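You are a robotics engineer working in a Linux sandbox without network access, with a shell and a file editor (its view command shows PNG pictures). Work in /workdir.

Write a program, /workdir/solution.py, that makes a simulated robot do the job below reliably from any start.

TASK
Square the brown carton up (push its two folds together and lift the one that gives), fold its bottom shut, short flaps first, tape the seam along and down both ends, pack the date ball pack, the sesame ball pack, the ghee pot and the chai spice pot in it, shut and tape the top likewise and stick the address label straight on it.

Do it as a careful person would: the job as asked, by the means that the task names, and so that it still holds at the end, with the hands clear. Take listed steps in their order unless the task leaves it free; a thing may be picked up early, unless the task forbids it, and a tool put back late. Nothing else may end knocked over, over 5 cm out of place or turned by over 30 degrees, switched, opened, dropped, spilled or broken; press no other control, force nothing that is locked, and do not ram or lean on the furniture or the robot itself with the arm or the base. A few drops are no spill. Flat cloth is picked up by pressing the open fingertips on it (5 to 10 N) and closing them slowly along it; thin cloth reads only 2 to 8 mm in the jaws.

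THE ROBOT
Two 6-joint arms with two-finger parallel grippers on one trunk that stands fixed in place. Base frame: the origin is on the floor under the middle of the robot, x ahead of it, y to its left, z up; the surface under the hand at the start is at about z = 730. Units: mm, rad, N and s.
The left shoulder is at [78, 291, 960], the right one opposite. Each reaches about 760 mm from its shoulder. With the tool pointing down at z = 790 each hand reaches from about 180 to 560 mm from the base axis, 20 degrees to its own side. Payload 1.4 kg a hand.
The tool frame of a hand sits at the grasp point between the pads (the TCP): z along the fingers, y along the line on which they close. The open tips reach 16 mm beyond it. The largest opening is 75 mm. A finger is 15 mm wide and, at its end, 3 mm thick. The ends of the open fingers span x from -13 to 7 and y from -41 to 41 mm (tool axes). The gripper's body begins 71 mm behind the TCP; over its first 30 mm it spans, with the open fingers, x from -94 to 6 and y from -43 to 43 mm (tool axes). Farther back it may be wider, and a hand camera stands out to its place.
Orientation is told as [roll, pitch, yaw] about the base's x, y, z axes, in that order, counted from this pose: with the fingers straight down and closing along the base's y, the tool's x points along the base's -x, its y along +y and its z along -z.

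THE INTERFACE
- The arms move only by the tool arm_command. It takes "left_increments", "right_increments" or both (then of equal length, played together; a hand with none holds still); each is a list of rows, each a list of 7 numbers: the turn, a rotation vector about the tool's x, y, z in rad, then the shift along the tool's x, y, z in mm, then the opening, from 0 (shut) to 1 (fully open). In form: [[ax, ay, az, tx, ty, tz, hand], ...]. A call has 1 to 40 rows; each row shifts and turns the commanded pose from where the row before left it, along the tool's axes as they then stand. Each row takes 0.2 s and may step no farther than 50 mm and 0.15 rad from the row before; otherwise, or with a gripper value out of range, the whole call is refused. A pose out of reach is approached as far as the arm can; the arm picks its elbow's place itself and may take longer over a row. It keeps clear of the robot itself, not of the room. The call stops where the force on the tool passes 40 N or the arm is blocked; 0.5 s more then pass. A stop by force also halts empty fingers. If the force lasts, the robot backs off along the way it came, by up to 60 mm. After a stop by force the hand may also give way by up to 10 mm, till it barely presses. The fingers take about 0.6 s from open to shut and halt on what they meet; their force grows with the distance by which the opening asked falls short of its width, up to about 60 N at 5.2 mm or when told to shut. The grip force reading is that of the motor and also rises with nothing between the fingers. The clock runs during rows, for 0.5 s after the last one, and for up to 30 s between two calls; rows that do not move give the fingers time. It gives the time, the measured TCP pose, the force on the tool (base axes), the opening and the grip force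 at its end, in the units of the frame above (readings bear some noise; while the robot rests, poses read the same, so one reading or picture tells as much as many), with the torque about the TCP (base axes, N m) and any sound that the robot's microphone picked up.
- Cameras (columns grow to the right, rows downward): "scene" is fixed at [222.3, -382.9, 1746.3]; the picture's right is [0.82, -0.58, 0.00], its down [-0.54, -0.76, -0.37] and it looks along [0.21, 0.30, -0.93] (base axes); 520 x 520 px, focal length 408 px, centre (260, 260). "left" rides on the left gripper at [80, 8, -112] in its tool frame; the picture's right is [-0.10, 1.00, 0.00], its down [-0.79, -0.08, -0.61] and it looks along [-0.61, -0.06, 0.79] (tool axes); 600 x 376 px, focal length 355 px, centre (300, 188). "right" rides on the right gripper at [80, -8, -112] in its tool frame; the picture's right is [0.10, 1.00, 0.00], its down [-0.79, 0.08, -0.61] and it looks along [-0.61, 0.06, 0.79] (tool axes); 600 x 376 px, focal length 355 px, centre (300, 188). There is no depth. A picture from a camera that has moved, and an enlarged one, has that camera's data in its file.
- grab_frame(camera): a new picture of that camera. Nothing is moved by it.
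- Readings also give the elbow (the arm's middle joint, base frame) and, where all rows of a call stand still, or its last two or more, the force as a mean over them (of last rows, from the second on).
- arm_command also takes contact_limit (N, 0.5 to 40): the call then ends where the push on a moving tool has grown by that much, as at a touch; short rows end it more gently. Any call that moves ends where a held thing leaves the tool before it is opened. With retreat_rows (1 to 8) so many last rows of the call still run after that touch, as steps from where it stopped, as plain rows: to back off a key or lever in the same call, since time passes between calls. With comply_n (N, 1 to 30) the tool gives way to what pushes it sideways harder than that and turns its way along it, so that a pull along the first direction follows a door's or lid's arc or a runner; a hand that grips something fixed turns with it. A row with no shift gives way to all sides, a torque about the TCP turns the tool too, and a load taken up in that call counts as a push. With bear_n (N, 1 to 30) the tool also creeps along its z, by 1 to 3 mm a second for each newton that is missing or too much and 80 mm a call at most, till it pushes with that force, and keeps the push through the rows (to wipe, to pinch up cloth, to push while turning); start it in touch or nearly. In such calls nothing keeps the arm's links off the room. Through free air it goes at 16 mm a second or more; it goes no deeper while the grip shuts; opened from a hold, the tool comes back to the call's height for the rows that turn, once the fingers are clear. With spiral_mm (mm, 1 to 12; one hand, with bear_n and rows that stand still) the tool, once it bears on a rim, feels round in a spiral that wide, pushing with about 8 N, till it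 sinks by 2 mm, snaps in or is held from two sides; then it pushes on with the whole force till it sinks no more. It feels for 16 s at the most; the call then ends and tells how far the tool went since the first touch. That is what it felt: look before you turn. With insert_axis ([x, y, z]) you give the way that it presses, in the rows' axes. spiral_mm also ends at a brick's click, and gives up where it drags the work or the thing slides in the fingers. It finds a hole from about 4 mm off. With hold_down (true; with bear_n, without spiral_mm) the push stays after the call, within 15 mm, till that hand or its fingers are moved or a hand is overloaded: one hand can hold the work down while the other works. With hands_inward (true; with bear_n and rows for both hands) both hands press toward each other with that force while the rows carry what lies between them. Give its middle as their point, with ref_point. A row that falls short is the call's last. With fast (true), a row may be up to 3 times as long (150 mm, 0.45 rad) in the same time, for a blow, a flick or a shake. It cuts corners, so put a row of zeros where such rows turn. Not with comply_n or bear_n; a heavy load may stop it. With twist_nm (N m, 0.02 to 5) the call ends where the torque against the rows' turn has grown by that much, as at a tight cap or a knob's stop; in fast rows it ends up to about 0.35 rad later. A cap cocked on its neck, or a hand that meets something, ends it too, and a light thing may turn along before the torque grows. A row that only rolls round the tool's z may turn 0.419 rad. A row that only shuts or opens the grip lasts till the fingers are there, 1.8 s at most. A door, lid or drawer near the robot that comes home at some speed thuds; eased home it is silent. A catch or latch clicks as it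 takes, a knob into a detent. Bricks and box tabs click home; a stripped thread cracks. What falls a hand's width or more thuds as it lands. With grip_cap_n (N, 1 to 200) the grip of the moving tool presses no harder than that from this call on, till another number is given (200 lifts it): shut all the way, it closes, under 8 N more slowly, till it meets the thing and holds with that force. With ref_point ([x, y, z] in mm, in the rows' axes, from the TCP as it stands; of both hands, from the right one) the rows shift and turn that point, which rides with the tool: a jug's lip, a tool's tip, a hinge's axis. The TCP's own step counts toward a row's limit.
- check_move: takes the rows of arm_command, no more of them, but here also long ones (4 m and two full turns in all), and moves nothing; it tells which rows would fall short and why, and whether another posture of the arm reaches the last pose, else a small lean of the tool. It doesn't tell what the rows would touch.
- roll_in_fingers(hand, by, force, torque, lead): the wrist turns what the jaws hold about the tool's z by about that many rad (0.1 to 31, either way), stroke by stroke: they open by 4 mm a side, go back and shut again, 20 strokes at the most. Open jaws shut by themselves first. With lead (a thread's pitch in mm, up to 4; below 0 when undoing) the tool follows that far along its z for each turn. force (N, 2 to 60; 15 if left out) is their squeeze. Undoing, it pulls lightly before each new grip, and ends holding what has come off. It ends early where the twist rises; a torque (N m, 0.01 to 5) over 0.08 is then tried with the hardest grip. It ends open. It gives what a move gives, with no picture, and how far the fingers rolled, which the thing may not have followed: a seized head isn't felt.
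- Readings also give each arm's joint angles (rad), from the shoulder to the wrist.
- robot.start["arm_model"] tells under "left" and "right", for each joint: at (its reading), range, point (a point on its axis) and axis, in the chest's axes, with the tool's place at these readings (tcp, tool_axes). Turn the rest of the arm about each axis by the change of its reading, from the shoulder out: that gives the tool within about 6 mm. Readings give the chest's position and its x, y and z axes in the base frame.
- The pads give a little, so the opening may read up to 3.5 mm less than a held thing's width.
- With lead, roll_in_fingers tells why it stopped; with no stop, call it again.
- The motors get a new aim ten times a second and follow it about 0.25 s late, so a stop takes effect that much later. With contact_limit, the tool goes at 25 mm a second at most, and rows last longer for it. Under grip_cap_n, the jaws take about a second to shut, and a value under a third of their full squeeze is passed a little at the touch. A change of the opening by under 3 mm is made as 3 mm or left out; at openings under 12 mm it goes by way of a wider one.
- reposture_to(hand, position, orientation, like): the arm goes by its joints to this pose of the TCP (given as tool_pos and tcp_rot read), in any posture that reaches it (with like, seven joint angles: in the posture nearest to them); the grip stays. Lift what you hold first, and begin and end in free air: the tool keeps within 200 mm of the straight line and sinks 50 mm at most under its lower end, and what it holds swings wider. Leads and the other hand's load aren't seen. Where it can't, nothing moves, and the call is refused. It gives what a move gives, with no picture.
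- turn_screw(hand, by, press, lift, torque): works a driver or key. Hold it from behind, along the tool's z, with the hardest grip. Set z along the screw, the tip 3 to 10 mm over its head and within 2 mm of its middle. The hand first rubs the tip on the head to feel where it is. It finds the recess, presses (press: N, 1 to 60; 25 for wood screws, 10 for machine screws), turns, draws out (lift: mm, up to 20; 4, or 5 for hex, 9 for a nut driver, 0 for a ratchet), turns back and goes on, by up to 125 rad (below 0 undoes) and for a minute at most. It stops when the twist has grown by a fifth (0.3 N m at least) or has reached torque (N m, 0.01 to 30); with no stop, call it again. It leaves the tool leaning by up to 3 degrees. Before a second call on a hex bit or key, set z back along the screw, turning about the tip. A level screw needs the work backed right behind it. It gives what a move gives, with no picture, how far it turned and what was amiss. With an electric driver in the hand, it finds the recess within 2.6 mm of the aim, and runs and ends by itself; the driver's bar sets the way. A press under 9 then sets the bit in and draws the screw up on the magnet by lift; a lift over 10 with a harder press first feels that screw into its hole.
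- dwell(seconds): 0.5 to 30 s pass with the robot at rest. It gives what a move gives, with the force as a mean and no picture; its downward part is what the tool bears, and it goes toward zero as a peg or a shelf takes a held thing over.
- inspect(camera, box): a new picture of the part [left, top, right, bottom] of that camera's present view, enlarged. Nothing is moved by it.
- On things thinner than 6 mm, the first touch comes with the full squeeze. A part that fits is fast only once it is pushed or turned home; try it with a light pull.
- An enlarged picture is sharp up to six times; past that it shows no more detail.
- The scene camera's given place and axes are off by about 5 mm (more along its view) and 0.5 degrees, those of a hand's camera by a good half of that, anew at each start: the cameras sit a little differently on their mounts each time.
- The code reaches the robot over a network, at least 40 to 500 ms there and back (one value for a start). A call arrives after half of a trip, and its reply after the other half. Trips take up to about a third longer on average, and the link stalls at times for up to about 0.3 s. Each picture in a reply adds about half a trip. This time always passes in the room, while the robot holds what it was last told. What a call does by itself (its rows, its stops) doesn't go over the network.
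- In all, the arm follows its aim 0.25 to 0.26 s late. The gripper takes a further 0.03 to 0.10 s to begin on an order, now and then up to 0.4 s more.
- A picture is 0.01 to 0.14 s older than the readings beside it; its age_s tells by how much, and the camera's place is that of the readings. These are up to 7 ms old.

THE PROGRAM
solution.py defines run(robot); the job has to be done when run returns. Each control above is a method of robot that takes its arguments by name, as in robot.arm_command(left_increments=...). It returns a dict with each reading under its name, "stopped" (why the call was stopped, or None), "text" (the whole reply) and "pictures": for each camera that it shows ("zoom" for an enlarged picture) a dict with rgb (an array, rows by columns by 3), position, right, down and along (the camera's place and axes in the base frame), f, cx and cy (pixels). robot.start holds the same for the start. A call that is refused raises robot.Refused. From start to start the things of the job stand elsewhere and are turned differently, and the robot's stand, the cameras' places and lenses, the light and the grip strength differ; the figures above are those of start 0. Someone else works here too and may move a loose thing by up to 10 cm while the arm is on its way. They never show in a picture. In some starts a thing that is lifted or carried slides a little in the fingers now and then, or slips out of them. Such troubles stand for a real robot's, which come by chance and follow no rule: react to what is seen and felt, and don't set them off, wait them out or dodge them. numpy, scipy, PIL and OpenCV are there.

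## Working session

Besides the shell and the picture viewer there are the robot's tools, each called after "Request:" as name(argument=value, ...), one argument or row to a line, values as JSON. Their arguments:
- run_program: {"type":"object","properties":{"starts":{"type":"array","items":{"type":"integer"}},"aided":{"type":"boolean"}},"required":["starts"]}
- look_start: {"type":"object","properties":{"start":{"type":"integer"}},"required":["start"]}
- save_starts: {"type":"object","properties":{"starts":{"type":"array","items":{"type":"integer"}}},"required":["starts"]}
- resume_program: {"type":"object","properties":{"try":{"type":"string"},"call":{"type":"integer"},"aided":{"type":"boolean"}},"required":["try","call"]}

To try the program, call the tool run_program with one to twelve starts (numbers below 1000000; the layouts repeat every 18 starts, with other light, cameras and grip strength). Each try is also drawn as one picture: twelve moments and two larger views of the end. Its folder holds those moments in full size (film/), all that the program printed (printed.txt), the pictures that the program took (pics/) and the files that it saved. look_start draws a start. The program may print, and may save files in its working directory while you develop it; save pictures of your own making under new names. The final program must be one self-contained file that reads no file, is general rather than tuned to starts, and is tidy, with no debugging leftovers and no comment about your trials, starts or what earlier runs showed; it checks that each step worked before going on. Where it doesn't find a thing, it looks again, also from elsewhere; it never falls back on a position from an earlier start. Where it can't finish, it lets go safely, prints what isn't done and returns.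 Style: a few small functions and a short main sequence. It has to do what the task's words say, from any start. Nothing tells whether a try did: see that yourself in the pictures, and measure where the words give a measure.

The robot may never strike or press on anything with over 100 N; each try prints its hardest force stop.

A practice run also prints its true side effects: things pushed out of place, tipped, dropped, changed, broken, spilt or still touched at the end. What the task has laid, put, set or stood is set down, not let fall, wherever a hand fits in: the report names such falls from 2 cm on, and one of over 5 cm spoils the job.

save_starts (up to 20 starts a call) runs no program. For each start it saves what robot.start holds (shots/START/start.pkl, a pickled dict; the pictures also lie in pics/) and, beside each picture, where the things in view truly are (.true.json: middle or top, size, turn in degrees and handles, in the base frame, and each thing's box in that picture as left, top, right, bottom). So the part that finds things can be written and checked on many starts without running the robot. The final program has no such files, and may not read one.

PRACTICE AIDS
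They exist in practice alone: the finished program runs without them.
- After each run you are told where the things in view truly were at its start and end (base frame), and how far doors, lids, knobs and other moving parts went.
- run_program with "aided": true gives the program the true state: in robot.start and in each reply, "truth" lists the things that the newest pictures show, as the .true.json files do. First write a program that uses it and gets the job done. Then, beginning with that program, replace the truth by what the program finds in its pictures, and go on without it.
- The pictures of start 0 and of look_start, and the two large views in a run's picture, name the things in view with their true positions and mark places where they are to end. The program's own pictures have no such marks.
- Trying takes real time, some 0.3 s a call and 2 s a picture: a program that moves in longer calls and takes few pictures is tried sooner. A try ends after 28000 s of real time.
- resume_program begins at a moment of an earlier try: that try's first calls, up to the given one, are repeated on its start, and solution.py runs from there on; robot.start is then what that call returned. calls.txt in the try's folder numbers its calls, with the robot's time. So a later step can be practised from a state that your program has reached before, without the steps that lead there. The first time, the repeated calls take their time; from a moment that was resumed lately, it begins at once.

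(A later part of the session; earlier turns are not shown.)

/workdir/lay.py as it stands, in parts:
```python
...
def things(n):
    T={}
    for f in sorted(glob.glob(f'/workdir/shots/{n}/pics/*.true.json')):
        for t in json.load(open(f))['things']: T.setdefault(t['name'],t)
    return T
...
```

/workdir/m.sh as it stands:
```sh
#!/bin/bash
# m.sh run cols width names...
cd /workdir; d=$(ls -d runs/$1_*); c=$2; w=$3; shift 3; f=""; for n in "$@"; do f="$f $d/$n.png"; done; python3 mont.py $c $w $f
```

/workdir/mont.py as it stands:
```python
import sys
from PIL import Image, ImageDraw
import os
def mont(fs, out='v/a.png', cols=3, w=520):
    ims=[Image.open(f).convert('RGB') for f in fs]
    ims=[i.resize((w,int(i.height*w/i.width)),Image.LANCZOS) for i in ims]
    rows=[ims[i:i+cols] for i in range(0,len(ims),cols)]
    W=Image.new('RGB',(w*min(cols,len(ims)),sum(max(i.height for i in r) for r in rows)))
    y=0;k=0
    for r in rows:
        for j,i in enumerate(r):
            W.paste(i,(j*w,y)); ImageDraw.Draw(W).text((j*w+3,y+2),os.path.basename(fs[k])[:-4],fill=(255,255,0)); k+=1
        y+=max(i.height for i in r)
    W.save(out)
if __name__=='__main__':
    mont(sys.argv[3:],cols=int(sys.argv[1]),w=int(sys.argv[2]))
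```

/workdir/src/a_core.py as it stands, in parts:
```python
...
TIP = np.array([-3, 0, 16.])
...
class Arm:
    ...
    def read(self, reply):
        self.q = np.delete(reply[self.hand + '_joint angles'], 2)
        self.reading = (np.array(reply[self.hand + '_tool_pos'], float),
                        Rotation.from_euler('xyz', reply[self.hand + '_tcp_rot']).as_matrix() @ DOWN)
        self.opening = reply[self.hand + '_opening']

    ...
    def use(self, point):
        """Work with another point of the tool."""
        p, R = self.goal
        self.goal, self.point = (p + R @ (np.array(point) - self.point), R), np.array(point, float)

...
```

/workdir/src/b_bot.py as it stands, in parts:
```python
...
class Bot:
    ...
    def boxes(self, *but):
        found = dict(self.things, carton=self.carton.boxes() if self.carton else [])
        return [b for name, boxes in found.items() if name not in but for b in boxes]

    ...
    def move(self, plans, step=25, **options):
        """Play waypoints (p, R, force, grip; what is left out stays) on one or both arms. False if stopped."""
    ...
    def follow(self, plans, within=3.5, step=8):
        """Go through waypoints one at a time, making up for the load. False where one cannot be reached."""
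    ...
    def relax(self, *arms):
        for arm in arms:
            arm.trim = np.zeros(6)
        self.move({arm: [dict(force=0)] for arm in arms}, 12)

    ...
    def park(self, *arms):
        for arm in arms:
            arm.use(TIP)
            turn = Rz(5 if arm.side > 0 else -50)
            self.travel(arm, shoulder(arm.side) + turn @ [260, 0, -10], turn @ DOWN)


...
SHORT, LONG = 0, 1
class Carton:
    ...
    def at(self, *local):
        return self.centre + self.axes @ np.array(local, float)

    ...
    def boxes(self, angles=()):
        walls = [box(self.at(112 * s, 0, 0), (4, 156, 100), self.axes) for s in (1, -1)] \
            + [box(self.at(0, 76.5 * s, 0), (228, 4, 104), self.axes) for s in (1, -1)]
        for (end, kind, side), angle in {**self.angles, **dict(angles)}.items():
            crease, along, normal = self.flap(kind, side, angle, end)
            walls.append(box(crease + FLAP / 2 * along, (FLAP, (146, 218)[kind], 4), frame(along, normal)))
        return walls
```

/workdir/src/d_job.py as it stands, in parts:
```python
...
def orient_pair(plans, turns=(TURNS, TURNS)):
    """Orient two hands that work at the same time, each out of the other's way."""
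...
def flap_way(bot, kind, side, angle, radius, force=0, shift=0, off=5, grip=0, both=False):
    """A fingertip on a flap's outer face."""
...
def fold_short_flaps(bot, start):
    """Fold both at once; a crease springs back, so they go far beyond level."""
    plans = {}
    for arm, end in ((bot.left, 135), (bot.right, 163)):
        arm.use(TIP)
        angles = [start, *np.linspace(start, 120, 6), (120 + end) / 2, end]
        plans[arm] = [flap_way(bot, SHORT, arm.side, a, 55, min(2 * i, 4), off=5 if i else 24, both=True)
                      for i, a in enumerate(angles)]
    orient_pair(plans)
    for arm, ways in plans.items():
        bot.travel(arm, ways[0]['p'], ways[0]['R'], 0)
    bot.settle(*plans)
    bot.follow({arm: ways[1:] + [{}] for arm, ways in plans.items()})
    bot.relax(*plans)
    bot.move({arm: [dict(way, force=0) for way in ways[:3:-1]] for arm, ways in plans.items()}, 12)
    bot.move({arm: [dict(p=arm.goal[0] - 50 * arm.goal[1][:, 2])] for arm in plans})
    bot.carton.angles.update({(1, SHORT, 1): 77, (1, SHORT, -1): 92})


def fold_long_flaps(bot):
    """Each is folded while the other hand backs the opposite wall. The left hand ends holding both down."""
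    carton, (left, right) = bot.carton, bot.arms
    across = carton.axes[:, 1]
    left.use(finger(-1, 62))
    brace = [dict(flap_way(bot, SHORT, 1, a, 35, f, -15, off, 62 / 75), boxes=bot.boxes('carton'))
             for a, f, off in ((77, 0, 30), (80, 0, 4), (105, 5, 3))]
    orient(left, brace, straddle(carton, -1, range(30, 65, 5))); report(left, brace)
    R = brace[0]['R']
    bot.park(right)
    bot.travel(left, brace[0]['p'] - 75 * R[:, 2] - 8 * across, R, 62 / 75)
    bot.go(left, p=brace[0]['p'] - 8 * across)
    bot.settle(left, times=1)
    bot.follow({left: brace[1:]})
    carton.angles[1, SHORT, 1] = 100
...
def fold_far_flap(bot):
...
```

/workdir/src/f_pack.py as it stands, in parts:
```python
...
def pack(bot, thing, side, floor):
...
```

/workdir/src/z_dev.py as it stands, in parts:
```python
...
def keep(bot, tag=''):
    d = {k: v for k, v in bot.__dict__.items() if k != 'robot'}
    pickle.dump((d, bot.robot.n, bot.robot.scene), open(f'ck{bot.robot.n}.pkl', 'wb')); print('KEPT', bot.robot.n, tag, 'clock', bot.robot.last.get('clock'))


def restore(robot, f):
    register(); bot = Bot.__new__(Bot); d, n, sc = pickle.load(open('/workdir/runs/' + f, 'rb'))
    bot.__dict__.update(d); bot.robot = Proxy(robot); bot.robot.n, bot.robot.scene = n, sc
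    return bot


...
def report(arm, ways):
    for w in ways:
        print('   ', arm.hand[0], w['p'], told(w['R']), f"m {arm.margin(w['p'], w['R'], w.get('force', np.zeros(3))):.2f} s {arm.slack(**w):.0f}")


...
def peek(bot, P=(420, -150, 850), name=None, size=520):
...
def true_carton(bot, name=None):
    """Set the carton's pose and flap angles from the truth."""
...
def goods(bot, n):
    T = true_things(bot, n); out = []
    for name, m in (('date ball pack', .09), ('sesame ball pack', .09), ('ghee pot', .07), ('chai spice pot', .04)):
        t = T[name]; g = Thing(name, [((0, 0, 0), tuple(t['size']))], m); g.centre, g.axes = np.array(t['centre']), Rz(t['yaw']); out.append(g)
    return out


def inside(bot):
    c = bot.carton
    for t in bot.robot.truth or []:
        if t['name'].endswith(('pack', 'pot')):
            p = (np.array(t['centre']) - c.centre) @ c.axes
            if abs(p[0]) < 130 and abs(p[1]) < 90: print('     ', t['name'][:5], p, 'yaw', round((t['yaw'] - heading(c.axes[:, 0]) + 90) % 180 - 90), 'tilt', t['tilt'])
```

```bash
cd /workdir && cat src/e_gun.py src/f_pack.py src/z_dev.py exp.py mk.sh dry.py
```

```text
# ---------------------------------------------------------------- picking and placing

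class Thing:
    """A loose thing, made of boxes (centre, size) in its own frame."""

    def __init__(self, name, parts, mass, heavy=(0, 0, 0)):
        self.name, self.parts, self.mass, self.heavy = name, parts, mass, np.array(heavy, float)
        self.centre = self.axes = None

    def boxes(self):
        return [box(self.centre + self.axes @ np.array(at, float), size, self.axes) for at, size in self.parts]

    def balls(self):
        found = []
        for at, size in self.parts:
            r = min(min(size) / 2, 18)
            steps = [np.linspace(r - s / 2, s / 2 - r, int((s - 2 * r) / 30 + 1.9)) for s in size]
            found += [(*(np.array(p) + at), r + 2) for p in itertools.product(*steps)]
        return np.array(found)


def hold(arm, thing, at, turn):
    """Note that the TCP holds a thing at this point of it, with these axes."""
    balls = thing.balls()
    arm.grasp = at, turn
    arm.held = np.column_stack([(balls[:, :3] - at) @ turn, balls[:, 3]])
    arm.mass, arm.centre = thing.mass, (thing.heavy - at) @ turn


def pick(bot, arm, thing, at, turn, opening):
    p, R = thing.centre + thing.axes @ at, thing.axes @ turn
    arm.use(np.zeros(3))
    bot.travel(arm, p + 75 * EZ, R, opening / 75)
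    bot.settle(arm, times=1)
    bot.follow({arm: [dict(p=p + 25 * EZ), dict(p=p)]}, 1.5, 12)
    show(bot, arm, tag='open')
    bot.go(arm, grip=0)
    show(bot, arm, tag='shut')
    del bot.things[thing.name]
    hold(arm, thing, at, turn)
    arm.force, arm.trim = 9.81 * thing.mass * -EZ, np.zeros(6)
    bot.go(arm, 10, p=p + 30 * EZ, force=0)
    bot.go(arm, p=p + 90 * EZ)
    show(bot, arm, tag='up')


def place(bot, arm, thing, centre, axes, opening):
    at, turn = arm.grasp
    p, R = centre + axes @ at, axes @ turn
    arm.use(np.zeros(3))
    bot.travel(arm, p + 70 * EZ, R)
    bot.follow({arm: [dict(p=p + 12 * EZ)]}, 1.5, 12)
    bot.go(arm, 4, p=p - 2 * EZ)
    arm.mass, arm.held = 0, np.zeros((0, 4))
    bot.go(arm, 4)
    show(bot, arm, tag='down')
    bot.go(arm, grip=opening / 75)
    bot.go(arm, 15, p=p + 80 * EZ)
    thing.centre, thing.axes = centre, axes
    bot.things[thing.name] = thing.boxes()


# ---------------------------------------------------------------- taping

GUN = [((-90, -16.5, 0), (126, 22, 36)), ((35, 8, 0), (100, 100, 56)), ((112, -32, 0), (60, 40, 56))]
ROLLER = np.array([141.5, -50.5, 0])
FOREHAND = np.array([-52, -16.5, -2]), Ry(-45) @ DOWN
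BACKHAND = np.array([-44, -16.5, -2]), Ry(-20) @ Rz(180) @ DOWN


def turn_gun(bot, gun):
    """Lay the gun where the wrist can take it backhand."""
    way = -48
    axes = Rz(way + 92)
    pick(bot, bot.right, gun, *FOREHAND, 55)
    centre = shoulder(-1) + Rz(way) @ [380, 0, 0] - axes @ FOREHAND[0]
    place(bot, bot.right, gun, np.append(centre[:2], TABLE + 29), axes, 55)


def gun_way(bot, x, z, pitch, push=(0, 0)):
    """The roller's axle over the seam: x from the carton's middle, z from its top; the push along both."""
    carton = bot.carton
    along, up = carton.axes[:, 0], carton.axes[:, 2]
    force = push[0] * along + push[1] * up
    return dict(p=carton.at(x, 0, 54 + z), R=frame(arc(pitch, up, -along), np.cross(up, along)) @ bot.right.grasp[1],
                force=force, bear=force / max(norm(force), 1e-9))


# ---------------------------------------------------------------- packing

FLOOR = -44


def grasp_ways(bot, thing, at, turn, opening, yaws):
    """Down onto a thing, which looks the same when turned by any of these angles."""
    axes = thing.axes @ Rz(np.array(yaws))
    boxes = bot.boxes(thing.name, 'order board')
    return [dict(p=thing.centre + axes @ at + h * EZ, turns=axes @ turn, grip=opening / 75, boxes=boxes) for h in (60, 0)]


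def stow_ways(bot, thing, at, turn, xs, y, floor, yaws):
    """Down between the flaps, leaning as the hand needs room; at the end the thing is almost level."""
    carton, ways = bot.carton, []
    length, width, height = thing.parts[0][1]
    boxes = bot.boxes('carton', 'table', thing.name) + carton.boxes()[:8]
    for h in (130 - floor + 15, 110 - floor * .75, 75 - floor * .5, 40 - floor * .25, 25, 0):
        free = h / 160
        leans = np.linspace(-1, 1, 5)
        x, dy, lean, pitch, yaw = grid(xs, (0, -y * free / 2), leans * (13 + 12 * free), leans * (450 / length + 4 + 22 * free), yaws)
        axes = carton.axes @ Rx(lean) @ Ry(pitch) @ Rz(yaw)
        low = abs(axes[:, 2]) @ [length, width, height] / 2
        centres = carton.centre + np.column_stack([x, y + dy, floor + low + h]) @ carton.axes.T
        ways.append(dict(p=centres + axes @ at, turns=axes @ turn, boxes=boxes, grip=(width + 3) / 75,
                         cost=(low - height / 2) / (4 if h == 0 else 40)))
    return ways


def plan_packing(bot, thing, side, floor):
    left, plans = bot.left, []
    length, width, height = thing.parts[0][1]
    round_ = length == width
    left.use(np.zeros(3))
    for tilt in ((0, 15, 30) if round_ else (25, 32, 39, 46)):
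        turn = Ry(-tilt) @ DOWN
        at = np.array([0 if round_ else length / 2 - 14, 0, height / 2 - 19]) - turn @ TIP * [not round_, 0, 1]
        take = grasp_ways(bot, thing, at, turn, width + 20, range(0, 360, 15 if round_ else 180))
        cost = orient(left, take, steady=50)
        hold(left, thing, at, turn)
        stow = stow_ways(bot, thing, at, turn, (0, 20, 40) if round_ else (-22, -12, 0), 32 * side, floor,
                         range(0, 360, 20) if round_ else (176, 180, 184))
        cost2 = orient(left, stow)
        left.mass, left.held = 0, np.zeros((0, 4))
        plans.append((cost + cost2, take, stow, at, turn))
    return min(plans, key=lambda plan: plan[0])[1:]


def pack(bot, thing, side, floor):
    left = bot.left
    take, stow, at, turn = plan_packing(bot, thing, side, floor)
    report(left, take[1:])
    bot.travel(left, take[0]['p'], take[0]['R'], take[0]['grip'])
    bot.settle(left, times=1)
    bot.follow({left: take[1:]}, 1.5, 12)
    bot.move({left: [dict(grip=0)]}, grip_cap_n=18); show(bot, left, tag='shut')
    del bot.things[thing.name]
    hold(left, thing, at, turn)
    bot.go(left, 15, p=left.goal[0] + 70 * EZ); show(bot, left, tag='up')
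    bot.travel(left, stow[0]['p'], stow[0]['R'])
    for way in stow:
        bot.follow({left: [dict(way, grip=0)]}, 2.5, 12)
    show(bot, left, tag='in'); peek(bot, bot.carton.centre + 50 * EZ, thing.name[:4] + '0', 380)
    left.mass, left.held = 0, np.zeros((0, 4))
    axes = left.goal[1] @ turn.T
    centre = left.goal[0] - axes @ at
    thing.centre, thing.axes = np.append(centre[:2], bot.carton.centre[2] + floor + thing.parts[0][1][2] / 2), Rz(heading(axes[:, 0]))
    bot.move({left: [dict(grip=(thing.parts[0][1][1] + 12) / 75), {}, {}]}, grip_cap_n=200)
    bot.follow({left: [dict(p=way['p'], R=way['R']) for way in stow[-2::-1]]}, 5, 12)
    bot.things[thing.name] = thing.boxes()


def pull_packs(bot):
    """Draw both packs toward the left end, where the hand had no room for them, so that the far flap can fold in."""
    carton, left = bot.carton, bot.left
    left.use(TIP)
    tilt, yaw = grid(range(30, 60, 4), (176, 180, 184))
    turns = carton.axes @ Rz(yaw) @ Ry(-tilt) @ DOWN
    boxes = bot.boxes('carton', 'table', 'date ball pack', 'sesame ball pack') + carton.boxes()[:8]
    stops = ((-90, 150), (-95, 100), (-99, 50), (-101, 5), (-101, -24), (-84, -24), (-68, -24), (-76, -20), (-80, 20), (-85, 80), (-85, 150))
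    ways = [dict(p=carton.at(x, 0, z), grip=56 / 75, boxes=boxes) for x, z in stops]
    orient(left, ways, turns); report(left, ways[2:7])
    bot.travel(left, ways[0]['p'], ways[0]['R'], 56 / 75)
    for i, way in enumerate(ways):
        bot.follow({left: [way]}, 2.5, 12)
        if i in (4, 6): show(bot, left); peek(bot, carton.centre + 50 * EZ, f'pull{i}', 380)


# ================================================================ development harness
import sys, types, pickle, time
from PIL import Image
np.set_printoptions(precision=1, suppress=True, linewidth=160)
r_ = np.radians
CAL8 = {'left': np.r_[r_([-.91, .42, -.03, 3.83, -1.68, 1.41]), 10.5, -.7, -.9, r_([.73, -.94])],
        'right': np.r_[r_([.38, .56, -.43, 3.77, -1.65, -.51]), 16.3, -9.5, -8.2, r_([.19, -.96])]}


class Proxy:
    def __init__(s, robot):
        s.robot, s.start, s.n, s.Refused, s.truth, s.last = robot, robot.start, 0, robot.Refused, robot.start.get('truth'), robot.start
        s.scene = robot.start.get('pictures', {}).get('scene')

    def __getattr__(s, name):
        def call(**k):
            r = getattr(s.robot, name)(**k); s.n += 1
            if r.get('pictures'): s.truth = r.get('truth')
            if name == 'arm_command':
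                s.last = r
                for l in r['text'].split('\n'):
                    if l and not l.startswith(('clock', 'left_', 'right_', 'chest', 'left joints', 'right joints', 'stops so far')): print('  !!', s.n, l[:200])
            return r
        return call


def register():
    m = types.ModuleType('sol'); m.__dict__.update(globals()); sys.modules['sol'] = m
    for v in list(globals().values()):
        if isinstance(v, type) and v.__module__ == Bot.__module__ and v is not Bot: v.__module__ = 'sol'
    Bot.__module__ = 'sol'


def keep(bot, tag=''):
    d = {k: v for k, v in bot.__dict__.items() if k != 'robot'}
    pickle.dump((d, bot.robot.n, bot.robot.scene), open(f'ck{bot.robot.n}.pkl', 'wb')); print('KEPT', bot.robot.n, tag, 'clock', bot.robot.last.get('clock'))


def restore(robot, f):
    register(); bot = Bot.__new__(Bot); d, n, sc = pickle.load(open('/workdir/runs/' + f, 'rb'))
    bot.__dict__.update(d); bot.robot = Proxy(robot); bot.robot.n, bot.robot.scene = n, sc
    return bot


def show(bot, *arms, tag=''):
    for a in arms:
        p, R = a.pose(); print(bot.robot.n, tag, a.hand[0], p, 'e', p - a.goal[0], np.degrees(rotvec(R @ a.goal[1].T)), 'F', a.felt(), 'o', a.opening)


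def told(R):
    z = R[:, 2]; return f'tilt {np.degrees(np.arccos(-z[2])):.0f} az {heading(z):.0f} yaw {np.degrees(Rotation.from_matrix(R @ DOWN).as_euler("xyz")[2]):.0f}'


def report(arm, ways):
    for w in ways:
        print('   ', arm.hand[0], w['p'], told(w['R']), f"m {arm.margin(w['p'], w['R'], w.get('force', np.zeros(3))):.2f} s {arm.slack(**w):.0f}")


def save(p, n):
    Image.fromarray(p['rgb']).save(n + '.png'); pickle.dump({k: v for k, v in p.items() if k != 'rgb'}, open(n + '.pkl', 'wb'))


def dproject(pc, P):
    d = np.asarray(P, float) - pc['position']; w = d @ pc['along']
    return np.stack([pc['cx'] + pc['f'] * (d @ pc['right']) / w, pc['cy'] + pc['f'] * (d @ pc['down']) / w], -1)


def peek(bot, P=(420, -150, 850), name=None, size=520):
    pc = bot.robot.scene; u, v = dproject(pc, P); k = size / 2 * pc['f'] / ((np.array(P) - pc['position']) @ pc['along'])
    p = bot.robot.inspect(camera='scene', box=[int(max(0, u - k)), int(max(0, v - k)), int(min(520, u + k)), int(min(520, v + k))])['pictures']['zoom']
    if name: save(p, name)
    o = []
    for t in bot.robot.truth or []:
        n = t['name']
        if n == 'brown carton': o.insert(0, f"C{[int(x) for x in t['centre']]} y{t['yaw']:.0f} t{t['tilt']}")
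        elif 'now' in t and 'carton' in n: w = n.split()[2:]; o.append(w[0][0] + w[1][0].upper() + f"{t['now']:.0f}")
    print('  T', bot.robot.n, name or '', ' '.join(sorted(o)))


def true_things(bot, n):
    import json, glob
    T = {}
    for f in sorted(glob.glob(f'/workdir/shots/{n}/pics/*.true.json')):
        for t in json.load(open(f))['things']: T.setdefault(t['name'], t)
    for k, t in T.items():
        if 'carton' not in k and 'centre' in t and 'size' in t: bot.things[k] = [box(t['centre'], t['size'], Rz(t['yaw']))]
    t = T['address label']; G = Rz(t['yaw']); v = G[:, 1] * np.sign(G[0, 1])
    bot.things['feeder'] = [box(np.r_[t['centre'][:2], 767] + 26 * v, (120, 118, 75), G)]
    bot.things['leaflet'] = [box([615 + 76 + 5, -190, 730 + 131], (8, 420, 304), Ry(30))]
    return T


def adopt(robot, f, n):
    register(); bot = Bot(Proxy(robot)); x = pickle.load(open('/workdir/runs/' + f, 'rb')); bot.robot.n = n; bot.robot.scene = x[3]
    for a, d in zip(bot.arms, x):
        a.errors = CAL8[a.hand]; a.restart(); a.command = d['cmd']; a.grip = d['g']
    true_things(bot, 8); return bot


def true_carton(bot, name=None):
    """Set the carton's pose and flap angles from the truth."""
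    c = bot.carton; peek(bot, c.centre, name); T = {t['name'][13:]: t for t in bot.robot.truth or [] if t['name'].startswith('brown carton')}
    if not T: return
    A, B = [], []
    for w, (kind, side) in dict(front=(1, -1), back=(1, 1), left=(0, -1), right=(0, 1)).items():
        for e, end in dict(bottom=-1, top=1).items():
            t = T.get(f'{w} {e} flap')
            if t: A.append(np.eye(3)[kind] * side * WALLS[kind] + end * HINGES[kind] * EZ); B.append(t['pivot']); t['a'] = A[-1]
        t = T.get(f'{w} wall' if w != 'front' else '')
        if t: A.append(np.eye(3)[kind] * side * WALLS[kind]); B.append(t['centre'])
    A, B = np.array(A), np.array(B); best = None
    for m in (1, -1):
        R, res = Rotation.align_vectors(B - B.mean(0), (A - A.mean(0)) * [m, 1, 1])
        if best is None or res < best[0] - 1e-6: best = res, R.as_matrix(), m
    res, R, m = best; centre = B.mean(0) - R @ (A.mean(0) * [m, 1, 1])
    S = np.diag(np.sign(np.diag(R.T @ c.axes))); S[1, 1] = S[0, 0] * S[2, 2]
    print('   carton moved', centre - c.centre, np.degrees(rotvec(R @ S @ c.axes.T)), f'res {res:.1f}')
    c.centre, c.axes = centre, R @ S
    for t in T.values():
        if 'a' in t:
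            v = S @ (t['a'] * [m, 1, 1]); kind = int(v[1] != 0); c.angles[int(np.sign(v[2])), kind, int(np.sign(v[kind]))] = t['now']


def gt(bot, P, name, size=360):
    peek(bot, P, name, size)
    for t in bot.robot.truth or []:
        if 'carton' not in t['name'] and 'tape' in t['name']: print('   ', {k: v for k, v in t.items() if k not in ('box', 'size', 'handles', 'foot_top_z')})


def local(bot, a):
    c = bot.carton; p = (a.pose()[0] - c.centre) @ c.axes - [0, 0, 54]; print(bot.robot.n, a.hand[0], 'loc', p, 'F', a.felt() @ c.axes)


def goods(bot, n):
    T = true_things(bot, n); out = []
    for name, m in (('date ball pack', .09), ('sesame ball pack', .09), ('ghee pot', .07), ('chai spice pot', .04)):
        t = T[name]; g = Thing(name, [((0, 0, 0), tuple(t['size']))], m); g.centre, g.axes = np.array(t['centre']), Rz(t['yaw']); out.append(g)
    return out


def inside(bot):
    c = bot.carton
    for t in bot.robot.truth or []:
        if t['name'].endswith(('pack', 'pot')):
            p = (np.array(t['centre']) - c.centre) @ c.axes
            if abs(p[0]) < 130 and abs(p[1]) < 90: print('     ', t['name'][:5], p, 'yaw', round((t['yaw'] - heading(c.axes[:, 0]) + 90) % 180 - 90), 'tilt', t['tilt'])
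def run(robot):
    bot = restore(robot, '051_start8/ck343.pkl'); l, r = bot.arms; c = bot.carton
    c.angles = {(e, k, s): 90. * (e < 0) for e in (1, -1) for k in (0, 1) for s in (1, -1)}
    G = goods(bot, 8)
    for g, side in zip(G[:2], (1, -1)):
        pack(bot, g, side, -44); bot.park(l); true_carton(bot, g.name[:4] + '1'); inside(bot); keep(bot)
    pull_packs(bot); bot.park(l); true_carton(bot, 'pulled'); inside(bot); keep(bot)
#!/bin/bash
cd /workdir; cat src/[a-z]_*.py exp.py > solution.py
"""Dry run of solution.py against an ideal robot; no physics."""
import sys, pickle, numpy as np, os, time
os.makedirs('/tmp/dry', exist_ok=True); src = open('/workdir/solution.py').read(); os.chdir('/tmp/dry')
G = {'__name__': 'dry'}; exec(compile(src, '/workdir/solution.py', 'exec'), G)
N = int(sys.argv[1]) if len(sys.argv) > 1 else 8
class Fake:
    Refused = KeyError
    def __init__(s): s.start = pickle.load(open(f'/workdir/shots/{N}/start.pkl', 'rb')); s.bot = None; s.rows = 0
    def reply(s, **k):
        r = dict(s.start); r['text'] = 'clock: 0'; r['stopped'] = None; r['truth'] = None
        s.rows += max([len(v) for n, v in k.items() if 'increments' in n] + [0]) + 3; r['clock'] = round(s.rows * .2)
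        for a in s.bot.arms:
            q = a.motors(*a.goal, a.force)[0]; p, R = G['chain'](a.side, q)[:2]
            r[a.hand + '_joint angles'] = np.insert(q, 2, 0); r[a.hand + '_tool_pos'] = p; r[a.hand + '_tcp_rot'] = G['Rotation'].from_matrix(R @ G['DOWN']).as_euler('xyz')
            r[a.hand + '_opening'] = max(75 * a.grip, 22 if a.mass else 0)
        r['pictures'] = {k: s.start['pictures']['scene'] for k in ('zoom', 'scene', 'left', 'right')}
        return r
    def __getattr__(s, n): return s.reply
f = Fake()
G['Bot'].robot = property(lambda s: s.__dict__['robot'], lambda s, v: (s.__dict__.__setitem__('robot', v), setattr(f, 'bot', s))[0])
G['show'] = G['peek'] = G['save'] = lambda *a, **k: None
G['DRY'] = True
t = time.time(); G['run'](f); print('dry time', round(time.time() - t, 1), 'sim', f.rows * .2)
```

```bash
cd /workdir && cat > exp.py <<'E'
def run(robot):
    bot = restore(robot, '052_start8/ck447.pkl'); l, r = bot.arms; c = bot.carton
    G = goods(bot, 8)
    for g, side in zip(G[:2], (1, -1)):
        g.centre, g.axes = c.at(24, 33 * side, -25.5), c.axes; bot.things[g.name] = g.boxes()
    for g, side in zip(G[2:], (1, -1)):
        pack(bot, g, side, -6); bot.park(l); true_carton(bot, g.name[:4] + '1'); inside(bot); keep(bot)
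E
./mk.sh && OMP_NUM_THREADS=1 python3 dry.py 8
```

```text
    l [380. 322. 781.] tilt 0 az 0 yaw -3 m 0.90 s 36
KEPT 466  clock 30
    l [300. 281. 777.] tilt 0 az 0 yaw -3 m 0.53 s 21
KEPT 485  clock 66
dry time 1.7 sim 66.0
```

Request:
resume_program(
  try="052_start8",
  call=447,
  aided=true,
)

```text
start 8: the program ran to its end; ended at 783 s after 49 calls; force stops 0; side effects: none; picture: runs/053_start8/film.png
truly, at the start (base frame, mm): brown carton middle [397.0, -88.0, 732.0], turned -104.0 degrees; date ball pack middle [422.0, 142.0, 761.0], turned -153.0 degrees; brown carton inside top [354.0, -77.0, 808.0], turned -104.0 degrees; sesame ball pack middle [383.0, 217.0, 761.0], turned -153.0 degrees; ghee pot middle [380.0, 322.0, 763.0], turned -153.0 degrees; chai spice pot middle [300.0, 281.0, 761.0], turned -153.0 degrees; address label middle [612.0, 22.0, 805.0], turned -66.0 degrees; order board middle [376.0, 231.0, 736.0], turned -153.0 degrees; brown carton front bottom flap middle [311.0, -66.0, 732.0], turned to 0.0 degrees (shut 90.0, open 0.0); brown carton left bottom flap middle [323.0, -33.0, 738.0], turned to 0.0 degrees (shut 90.0, open 0.0); brown carton left wall middle [405.0, -54.0, 738.0], turned to 2.0 degrees (shut 90.0, open 0.0); brown carton back bottom flap middle [273.0, -211.0, 741.0], turned to 0.0 degrees (shut 90.0, open 0.0); brown carton back wall middle [360.0, -233.0, 741.0], turned to 178.0 degrees (shut 90.0, open 0.0); brown carton left top flap middle [488.0, -75.0, 738.0], turned to 0.0 degrees (shut 90.0, open 0.0); brown carton front top flap middle [483.0, -110.0, 732.0], turned to 0.0 degrees (shut 90.0, open 0.0); brown carton back top flap middle [446.0, -255.0, 741.0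], turned to 0.0 degrees (shut 90.0, open 0.0)
truly, at the end (base frame, mm): brown carton middle [497.0, -67.0, 782.0], turned -58.0 degrees; date ball pack middle [391.0, -112.0, 756.0], turned 122.0 degrees; brown carton inside top [431.0, -107.0, 738.0], turned -58.0 degrees; sesame ball pack middle [446.0, -75.0, 756.0], turned 122.0 degrees; ghee pot middle [404.0, -127.0, 796.0], turned -108.0 degrees; chai spice pot middle [451.0, -71.0, 794.0], turned 73.0 degrees; address label middle [612.0, 22.0, 805.0], turned -66.0 degrees; order board middle [376.0, 231.0, 736.0], turned -153.0 degrees; red tape gun middle [345.0, -521.0, 759.0], turned 43.0 degrees; brown carton left top flap middle [375.0, -15.0, 867.0], turned to 1.4 degrees (shut 90.0, open 0.0); brown carton back top flap middle [369.0, -153.0, 871.0], turned to 0.5 degrees (shut 90.0, open 0.0); brown carton left wall middle [374.0, -15.0, 782.0], turned to 87.6 degrees (shut 90.0, open 0.0); brown carton right top flap middle [492.0, -206.0, 867.0], turned to -1.5 degrees (shut 90.0, open 0.0); brown carton back wall middle [369.0, -153.0, 782.0], turned to 92.4 degrees (shut 90.0, open 0.0); brown carton right wall middle [491.0, -205.0, 782.0], turned to 87.6 degrees (shut 90.0, open 0.0); brown carton front top flap middle [496.0, -67.0, 871.0], turned to 1.0 degrees (shut 90.0, open 0.0)
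truly, parts that move: brown carton front bottom flap turns from 90 (shut) to 0 (open) degrees: 0 at the start, 0 to 90.1 on the way, 90 at the end; brown carton left bottom flap turns from 90 (shut) to 0 (open) degrees: 0 at the start, 0 to 89.8 on the way, 89.7 at the end; brown carton left wall turns from 90 (shut) to 0 (open) degrees: 2 at the start, 2 to 87.6 on the way, 87.6 at the end; brown carton back bottom flap turns from 90 (shut) to 0 (open) degrees: 0 at the start, 0 to 90 on the way, 90 at the end; brown carton back wall turns from 90 (shut) to 0 (open) degrees: 178 at the start, 92.4 to 178 on the way, 92.4 at the end; brown carton left top flap turns from 90 (shut) to 0 (open) degrees: 0 at the start, 0 to 1.4 on the way, 1.4 at the end; brown carton front top flap turns from 90 (shut) to 0 (open) degrees: 0 at the start, 0 to 1.2 on the way, 1 at the end; brown carton back top flap turns from 90 (shut) to 0 (open) degrees: 0 at the start, 0 to 0.5 on the way, 0.5 at the end
    l [380. 322. 781.] tilt 0 az 0 yaw -3 m 0.90 s 36
451 shut l [378.  322.8 779.8] e [-2.   0.8 -1.2] [-0.1  0.5 -0.1] F [0.  0.1 0.8] o 53.0
452 up l [375.7 321.8 847.1] e [-4.3 -0.2 -3.9] [-0.1  0.9 -0. ] F [-0.   0.1  2.5] o 49.1
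460 in l [ 401.9 -127.1  819.7] e [-1.3 -1.5  0.1] [-0.4 -0.3 -0. ] F [-0.4  0.3 -0.5] o 49.1
  T 461 ghee0 C[497, -67, 782] y-58 t90 bB90 bT0 bW92 fB90 fT1 lB90 lT1 lW88 rB90
  T 470 ghee1 C[497, -67, 782] y-58 t90 bT0 bW92 fT1 lT1 lW88 rT-2 rW88
   carton moved [-0.1 -1.   0. ] [-0.   0.  -0.1] res 5.2
      date  [ 20.8  36.4 -25.5] yaw 0 tilt 0
      sesam [ 22.5 -29.9 -25.5] yaw 0 tilt 0
      ghee  [ 1.1 33.5 14.5] yaw -50 tilt 0
KEPT 470  clock 738.9
    l [300. 281. 777.] tilt 0 az 0 yaw -3 m 0.53 s 21
476 shut l [299.4 281.5 776. ] e [-0.6  0.5 -1. ] [0.1 0.1 0.1] F [0.  0.4 0.2] o 58.1
477 up l [297.7 280.8 843.9] e [-2.3 -0.2 -3.1] [0.1 0.8 0. ] F [0.3 0.4 1.9] o 48.8
487 in l [448.8 -72.8 814. ] e [-0.9  0.6 -1.6] [0.1 0.1 0.1] F [0.4 0.1 0.8] o 48.8
  T 488 chai0 C[497, -67, 782] y-58 t90 bB90 bT0 bW92 fB90 fT1 lB90 lT1 lW88 rB90
  T 496 chai1 C[497, -67, 782] y-58 t90 bT0 bW92 fT1 lT1 lW88 rT-2 rW88
   carton moved [0. 0. 0.] [0. 0. 0.] res 5.2
      date  [ 20.8  36.4 -25.5] yaw 0 tilt 0
      sesam [ 22.5 -29.9 -25.5] yaw 0 tilt 0
      ghee  [ 1.1 33.5 14.5] yaw -50 tilt 0
      chai  [ 23.2 -36.2  12.5] yaw -49 tilt 0
KEPT 496  clock 783.0
```

```bash
cd /workdir; ls runs/053_start8; ./m.sh 053_start8 2 500 ghee0 chai1
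```

```text
calls.txt
chai0.pkl
chai0.png
chai1.pkl
chai1.png
ck470.pkl
ck496.pkl
film
film.png
ghee0.pkl
ghee0.png
ghee1.pkl
ghee1.png
pics
printed.txt
solution.pyls: cannot access 'runs/053_start8_*': No such file or directory
Traceback (most recent call last):
  File "/workdir/mont.py", line 16, in <module>
    mont(sys.argv[3:],cols=int(sys.argv[1]),w=int(sys.argv[2]))
    ~~~~^^^^^^^^^^^^^^^^^^^^^^^^^^^^^^^^^^^^^^^^^^^^^^^^^^^^^^^
  File "/workdir/mont.py", line 5, in mont
    ims=[Image.open(f).convert('RGB') for f in fs]
         ~~~~~~~~~~^^^
FileNotFoundError: [Errno 2] No such file or directory: '/ghee0.png'
```

View /workdir/v/a.png

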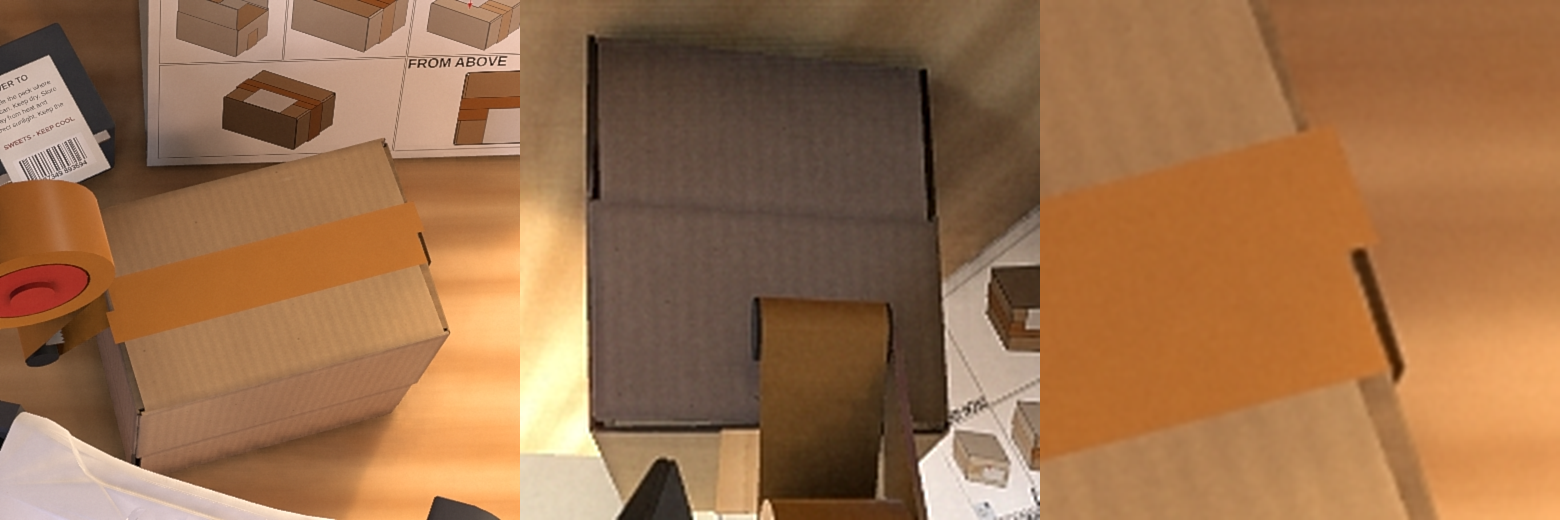

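```bash
cd /workdir && cat m.sh; ./m.sh 053 2 500 ghee0 chai1; ls runs/049_start8 | head -30; cat runs/049_start8/solution.py | sed -n '/^def run/,$p'; echo ------; cat runs/050_start8/solution.py | sed -n '/^def run/,$p';  echo ------; cat runs/051_start8/solution.py | sed -n '/^def run/,$p'
```

```text
#!/bin/bash
# m.sh run cols width names...
cd /workdir; d=$(ls -d runs/$1_*); c=$2; w=$3; shift 3; f=""; for n in "$@"; do f="$f $d/$n.png"; done; python3 mont.py $c $w $f
a0.pkl
a0.png
a1.pkl
a1.png
calls.txt
film
film.png
pics
printed.txt
solution.py
def run(robot):
    bot = restore(robot, '047_start8/ck254.pkl'); l, r = bot.arms; c = bot.carton
    P = c.at(0, 0, 54)
    def do(*a, y=0):
        w = gun_way(bot, *a); w['p'] = w['p'] + y * c.axes[:, 1]
        bot.follow({r: [w]}, 3, 5); local(bot, r)
    bot.relax(l); bot.go(l, p=l.goal[0] - 80 * l.goal[1][:, 2])
    bot.park(l)
    do(-20, 12, 168, (0, -1))
    for z in (40, 55, 70, 85, 100, 120, 150): do(-20, z, 168)
    gt(bot, P, 'a0')
    do(-25, 17, 168); do(-25, 12, 168, (0, -2)); do(-25, 12, 168, (0, -6))
    for x, y in ((0, 0), (20, 0), (22, 8), (42, 8), (44, 14), (64, 14), (66, 20), (86, 20)): do(x, 12, 160, (0, -5), y=y)
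    gt(bot, P, 'a1')
------
def run(robot):
    bot = restore(robot, '047_start8/ck277.pkl'); l, r = bot.arms; c = bot.carton; gun = bot.gun
    bot.move({r: [gun_way(bot, 170, -30, 145), gun_way(bot, 200, 30, 150), gun_way(bot, 150, 100, 160)]})
    bot.park(l)
    place(bot, r, gun, gun.centre, gun.axes, 55); gt(bot, gun.centre, 'gun'); bot.park(r)
    true_carton(bot, 'c0'); keep(bot)
    t = c.axes[:, 0]; M = c.at(0, -22, -36)
    stops = [(M, t, 0, 25), (M, t, 0, 5), (M, t, 4, 0)] + [(M + h * EZ, t, 4, 0) for h in (15, 30, 45, 60, 75)]
    for a in bot.arms: a.use(TIP)
    plans = {a: pinch_ways(bot, a, stops) for a in bot.arms}
    orient_pair(plans)
    for a, w in plans.items(): report(a, [w[0], w[-1]]); bot.travel(a, w[0]['p'], w[0]['R'], 0)
    bot.settle(l, r)
    for i in range(1, len(stops)):
        bot.follow({a: [w[i]] for a, w in plans.items()}); show(bot, l, r)
        if i > 1: peek(bot, c.centre, f'p{i}')
        if i == 2: keep(bot)
    keep(bot)
------
def run(robot):
    bot = restore(robot, '050_start8/ck310.pkl'); l, r = bot.arms; c = bot.carton
    M0 = (l.goal[0] + r.goal[0]) / 2; S = np.array([425, -135, 0.]); t = Rz(130)[:, 0]; n = Rz(130)[:, 1]
    edge = S + 730 * EZ - 78 * n
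    arcs = [edge + 100 * arc(a, EZ, n) + dz * EZ for a, dz in ((-27, 25), (-27, -1), (-13, -2), (0, -2), (14, -2), (28, -2))]
    top = np.r_[arcs[0][:2], 895]
    stops = [(M0 + k * (top - M0), Rz(104 + 26 * k)[:, 0], 4, 0) for k in (0, .25, .5, .75, 1)] + [(p, t, 4, 0) for p in arcs] + [(arcs[-1], t, 0, 0), (arcs[-1], t, 0, 30)]
    plans = {a: pinch_ways(bot, a, stops) for a in bot.arms}
    for a, w in plans.items():
        for x, st in zip(w, stops): x['cost'] = lambda R, R0=Rz(heading(st[1]) - 104) @ a.goal[1]: 20 * apart(R, R0[None])[:, 0]
    orient_pair(plans)
    for a, w in plans.items(): report(a, [w[0], w[4], w[-3]])
    for i in range(1, len(stops)):
        bot.follow({a: [w[i]] for a, w in plans.items()})
        if i in (4, 6, 8, 10): show(bot, l, r); peek(bot, c.centre, f'p{i}')
    c.centre, c.axes = S + 784 * EZ, Rz(130)
    c.angles = {k: 90. * (k[0] < 0) for k in c.angles}
    bot.park(l, r); true_carton(bot, 'up'); keep(bot)
```

View /workdir/v/a.png

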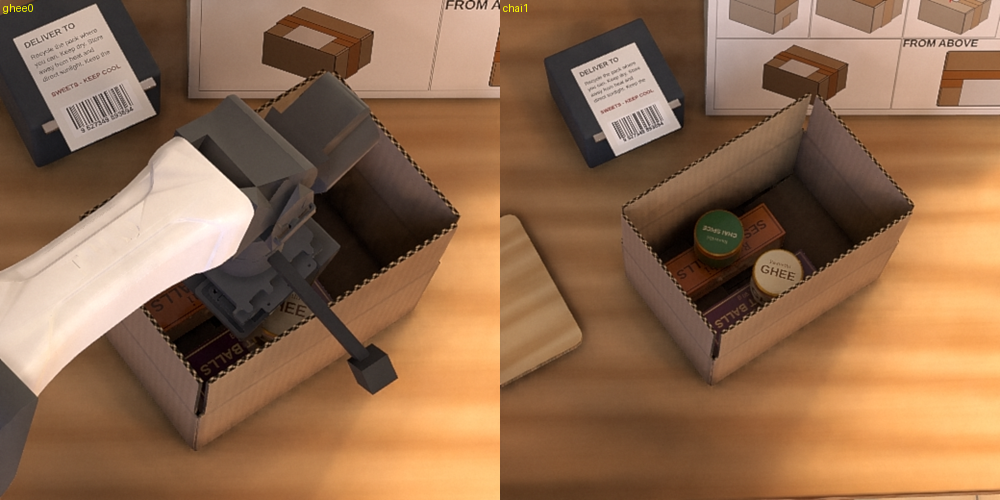

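```bash
cd /workdir && python3 - <<'E'
s=open('src/d_job.py').read()
s=s.replace("""    for arm, end in ((bot.left, 135), (bot.right, 163)):
        arm.use(TIP)
        angles = [start, *np.linspace(start, 120, 6), (120 + end) / 2, end]
        plans[arm] = [flap_way(bot, SHORT, arm.side, a, 55, min(2 * i, 4), off=5 if i else 24, both=True)
                      for i, a in enumerate(angles)]
    orient_pair(plans)
""","""    for arm, end in ((bot.left, 100), (bot.right, 160)):
        arm.use(TIP)
        angles = [start, start, *np.linspace(start + 6, 98, 8), *np.linspace(98, end, 5)[1:]]
        plans[arm] = [flap_way(bot, SHORT, arm.side, a, 55, min(2 * i, 4.5), off=5 if i else 24, both=True)
                      for i, a in enumerate(angles)]
    orient_pair(plans)
    for arm, ways in plans.items(): report(arm, ways[::4])
""")
s=s.replace("""    bot.follow({arm: ways[1:] + [{}] for arm, ways in plans.items()})
    bot.relax(*plans)
    bot.move({arm: [dict(way, force=0) for way in ways[:3:-1]] for arm, ways in plans.items()}, 12)
""","""    for i in range(1, len(angles)):
        bot.follow({arm: [ways[i]] for arm, ways in plans.items()})
        if i % 2: peek(bot, name=f's{i}')
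    bot.relax(*plans)
    bot.move({arm: [dict(way, force=0) for way in ways[:4:-1]] for arm, ways in plans.items()}, 12)
""")
s=s.replace("{(1, SHORT, 1): 77, (1, SHORT, -1): 92}","{(1, SHORT, 1): 52, (1, SHORT, -1): 92}")
s=s.replace("((77, 0, 30), (80, 0, 4), (105, 5, 3))]","((60, 0, 30), (65, 1, 4), (85, 3, 3), (102, 5, 3))]")
open('src/d_job.py','w').write(s)
E
cat > exp.py <<'E'
def run(robot):
    bot = restore(robot, '053_start8/ck496.pkl'); l, r = bot.arms; c = bot.carton
    for k in list(bot.things):
        if k.endswith(('pack', 'pot')): del bot.things[k]
    fold_short_flaps(bot, 0); bot.park(l, r); true_carton(bot, 'short'); inside(bot); keep(bot)
    fold_long_flaps(bot)
    fold_far_flap(bot); bot.park(l, r); true_carton(bot, 'long'); keep(bot)
E
./mk.sh && OMP_NUM_THREADS=1 python3 dry.py 8
```

```text
    l [360.    4.8 884.5] tilt 28 az 0 yaw 33 m 0.76 s 24
    l [386.4 -36.7 878.7] tilt 28 az 0 yaw 33 m 0.73 s 7
    l [402.  -61.3 839.4] tilt 28 az 0 yaw 33 m 0.73 s 8
    l [402.4 -61.9 825.4] tilt 28 az 0 yaw 33 m 0.73 s 7
    r [ 505.9 -224.8  884.5] tilt 21 az 90 yaw 90 m 0.40 s 11
    r [ 479.5 -183.3  878.6] tilt 21 az 90 yaw 90 m 0.48 s 6
    r [ 463.8 -158.7  839.4] tilt 21 az 90 yaw 90 m 0.70 s 9
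    r [ 473.6 -174.1  787.6] tilt 21 az 90 yaw 90 m 0.77 s 3
KEPT 518  clock 43
    l [393.7 -20.3 873. ] tilt 30 az -58 yaw -58 m 1.10 s 114
    l [401.6 -32.8 847.9] tilt 30 az -58 yaw -58 m 1.17 s 97
    l [404.1 -36.6 835.5] tilt 30 az -58 yaw -58 m 1.18 s 92
    l [404.2 -36.8 825.2] tilt 30 az -58 yaw -58 m 1.15 s 88
    r [ 316.6 -110.5  890.6] tilt 40 az 96 yaw 136 m 0.32 s 23
    r [ 331.7 -100.8  890.6] tilt 40 az 96 yaw 136 m 0.33 s 5
    r [338.5 -96.5 890.6] tilt 40 az 96 yaw 136 m 0.32 s 6
    r [346.8 -91.3 889. ] tilt 40 az 96 yaw 136 m 0.33 s 0
    r [356.2 -85.2 884.9] tilt 44 az 100 yaw 138 m 0.27 s -1
    r [366.7 -78.6 876.7] tilt 44 az 100 yaw 138 m 0.29 s 2
    r [375.1 -73.3 865.5] tilt 44 az 100 yaw 138 m 0.29 s 4
    r [380.7 -69.7 852.1] tilt 44 az 100 yaw 138 m 0.30 s -1
    r [383.  -68.2 839.5] tilt 44 az 100 yaw 138 m 0.30 s -2
KEPT 536  clock 74
    l [484.5  -3.8 893.4] tilt 42 az -105 yaw -67 m 0.26 s 25
    l [442.6 -30.4 887.9] tilt 42 az -105 yaw -67 m 0.50 s 8
    l [413.8 -48.7 840.6] tilt 42 az -105 yaw -67 m 0.70 s 6
KEPT 556  clock 112
dry time 11.0 sim 112.2
```

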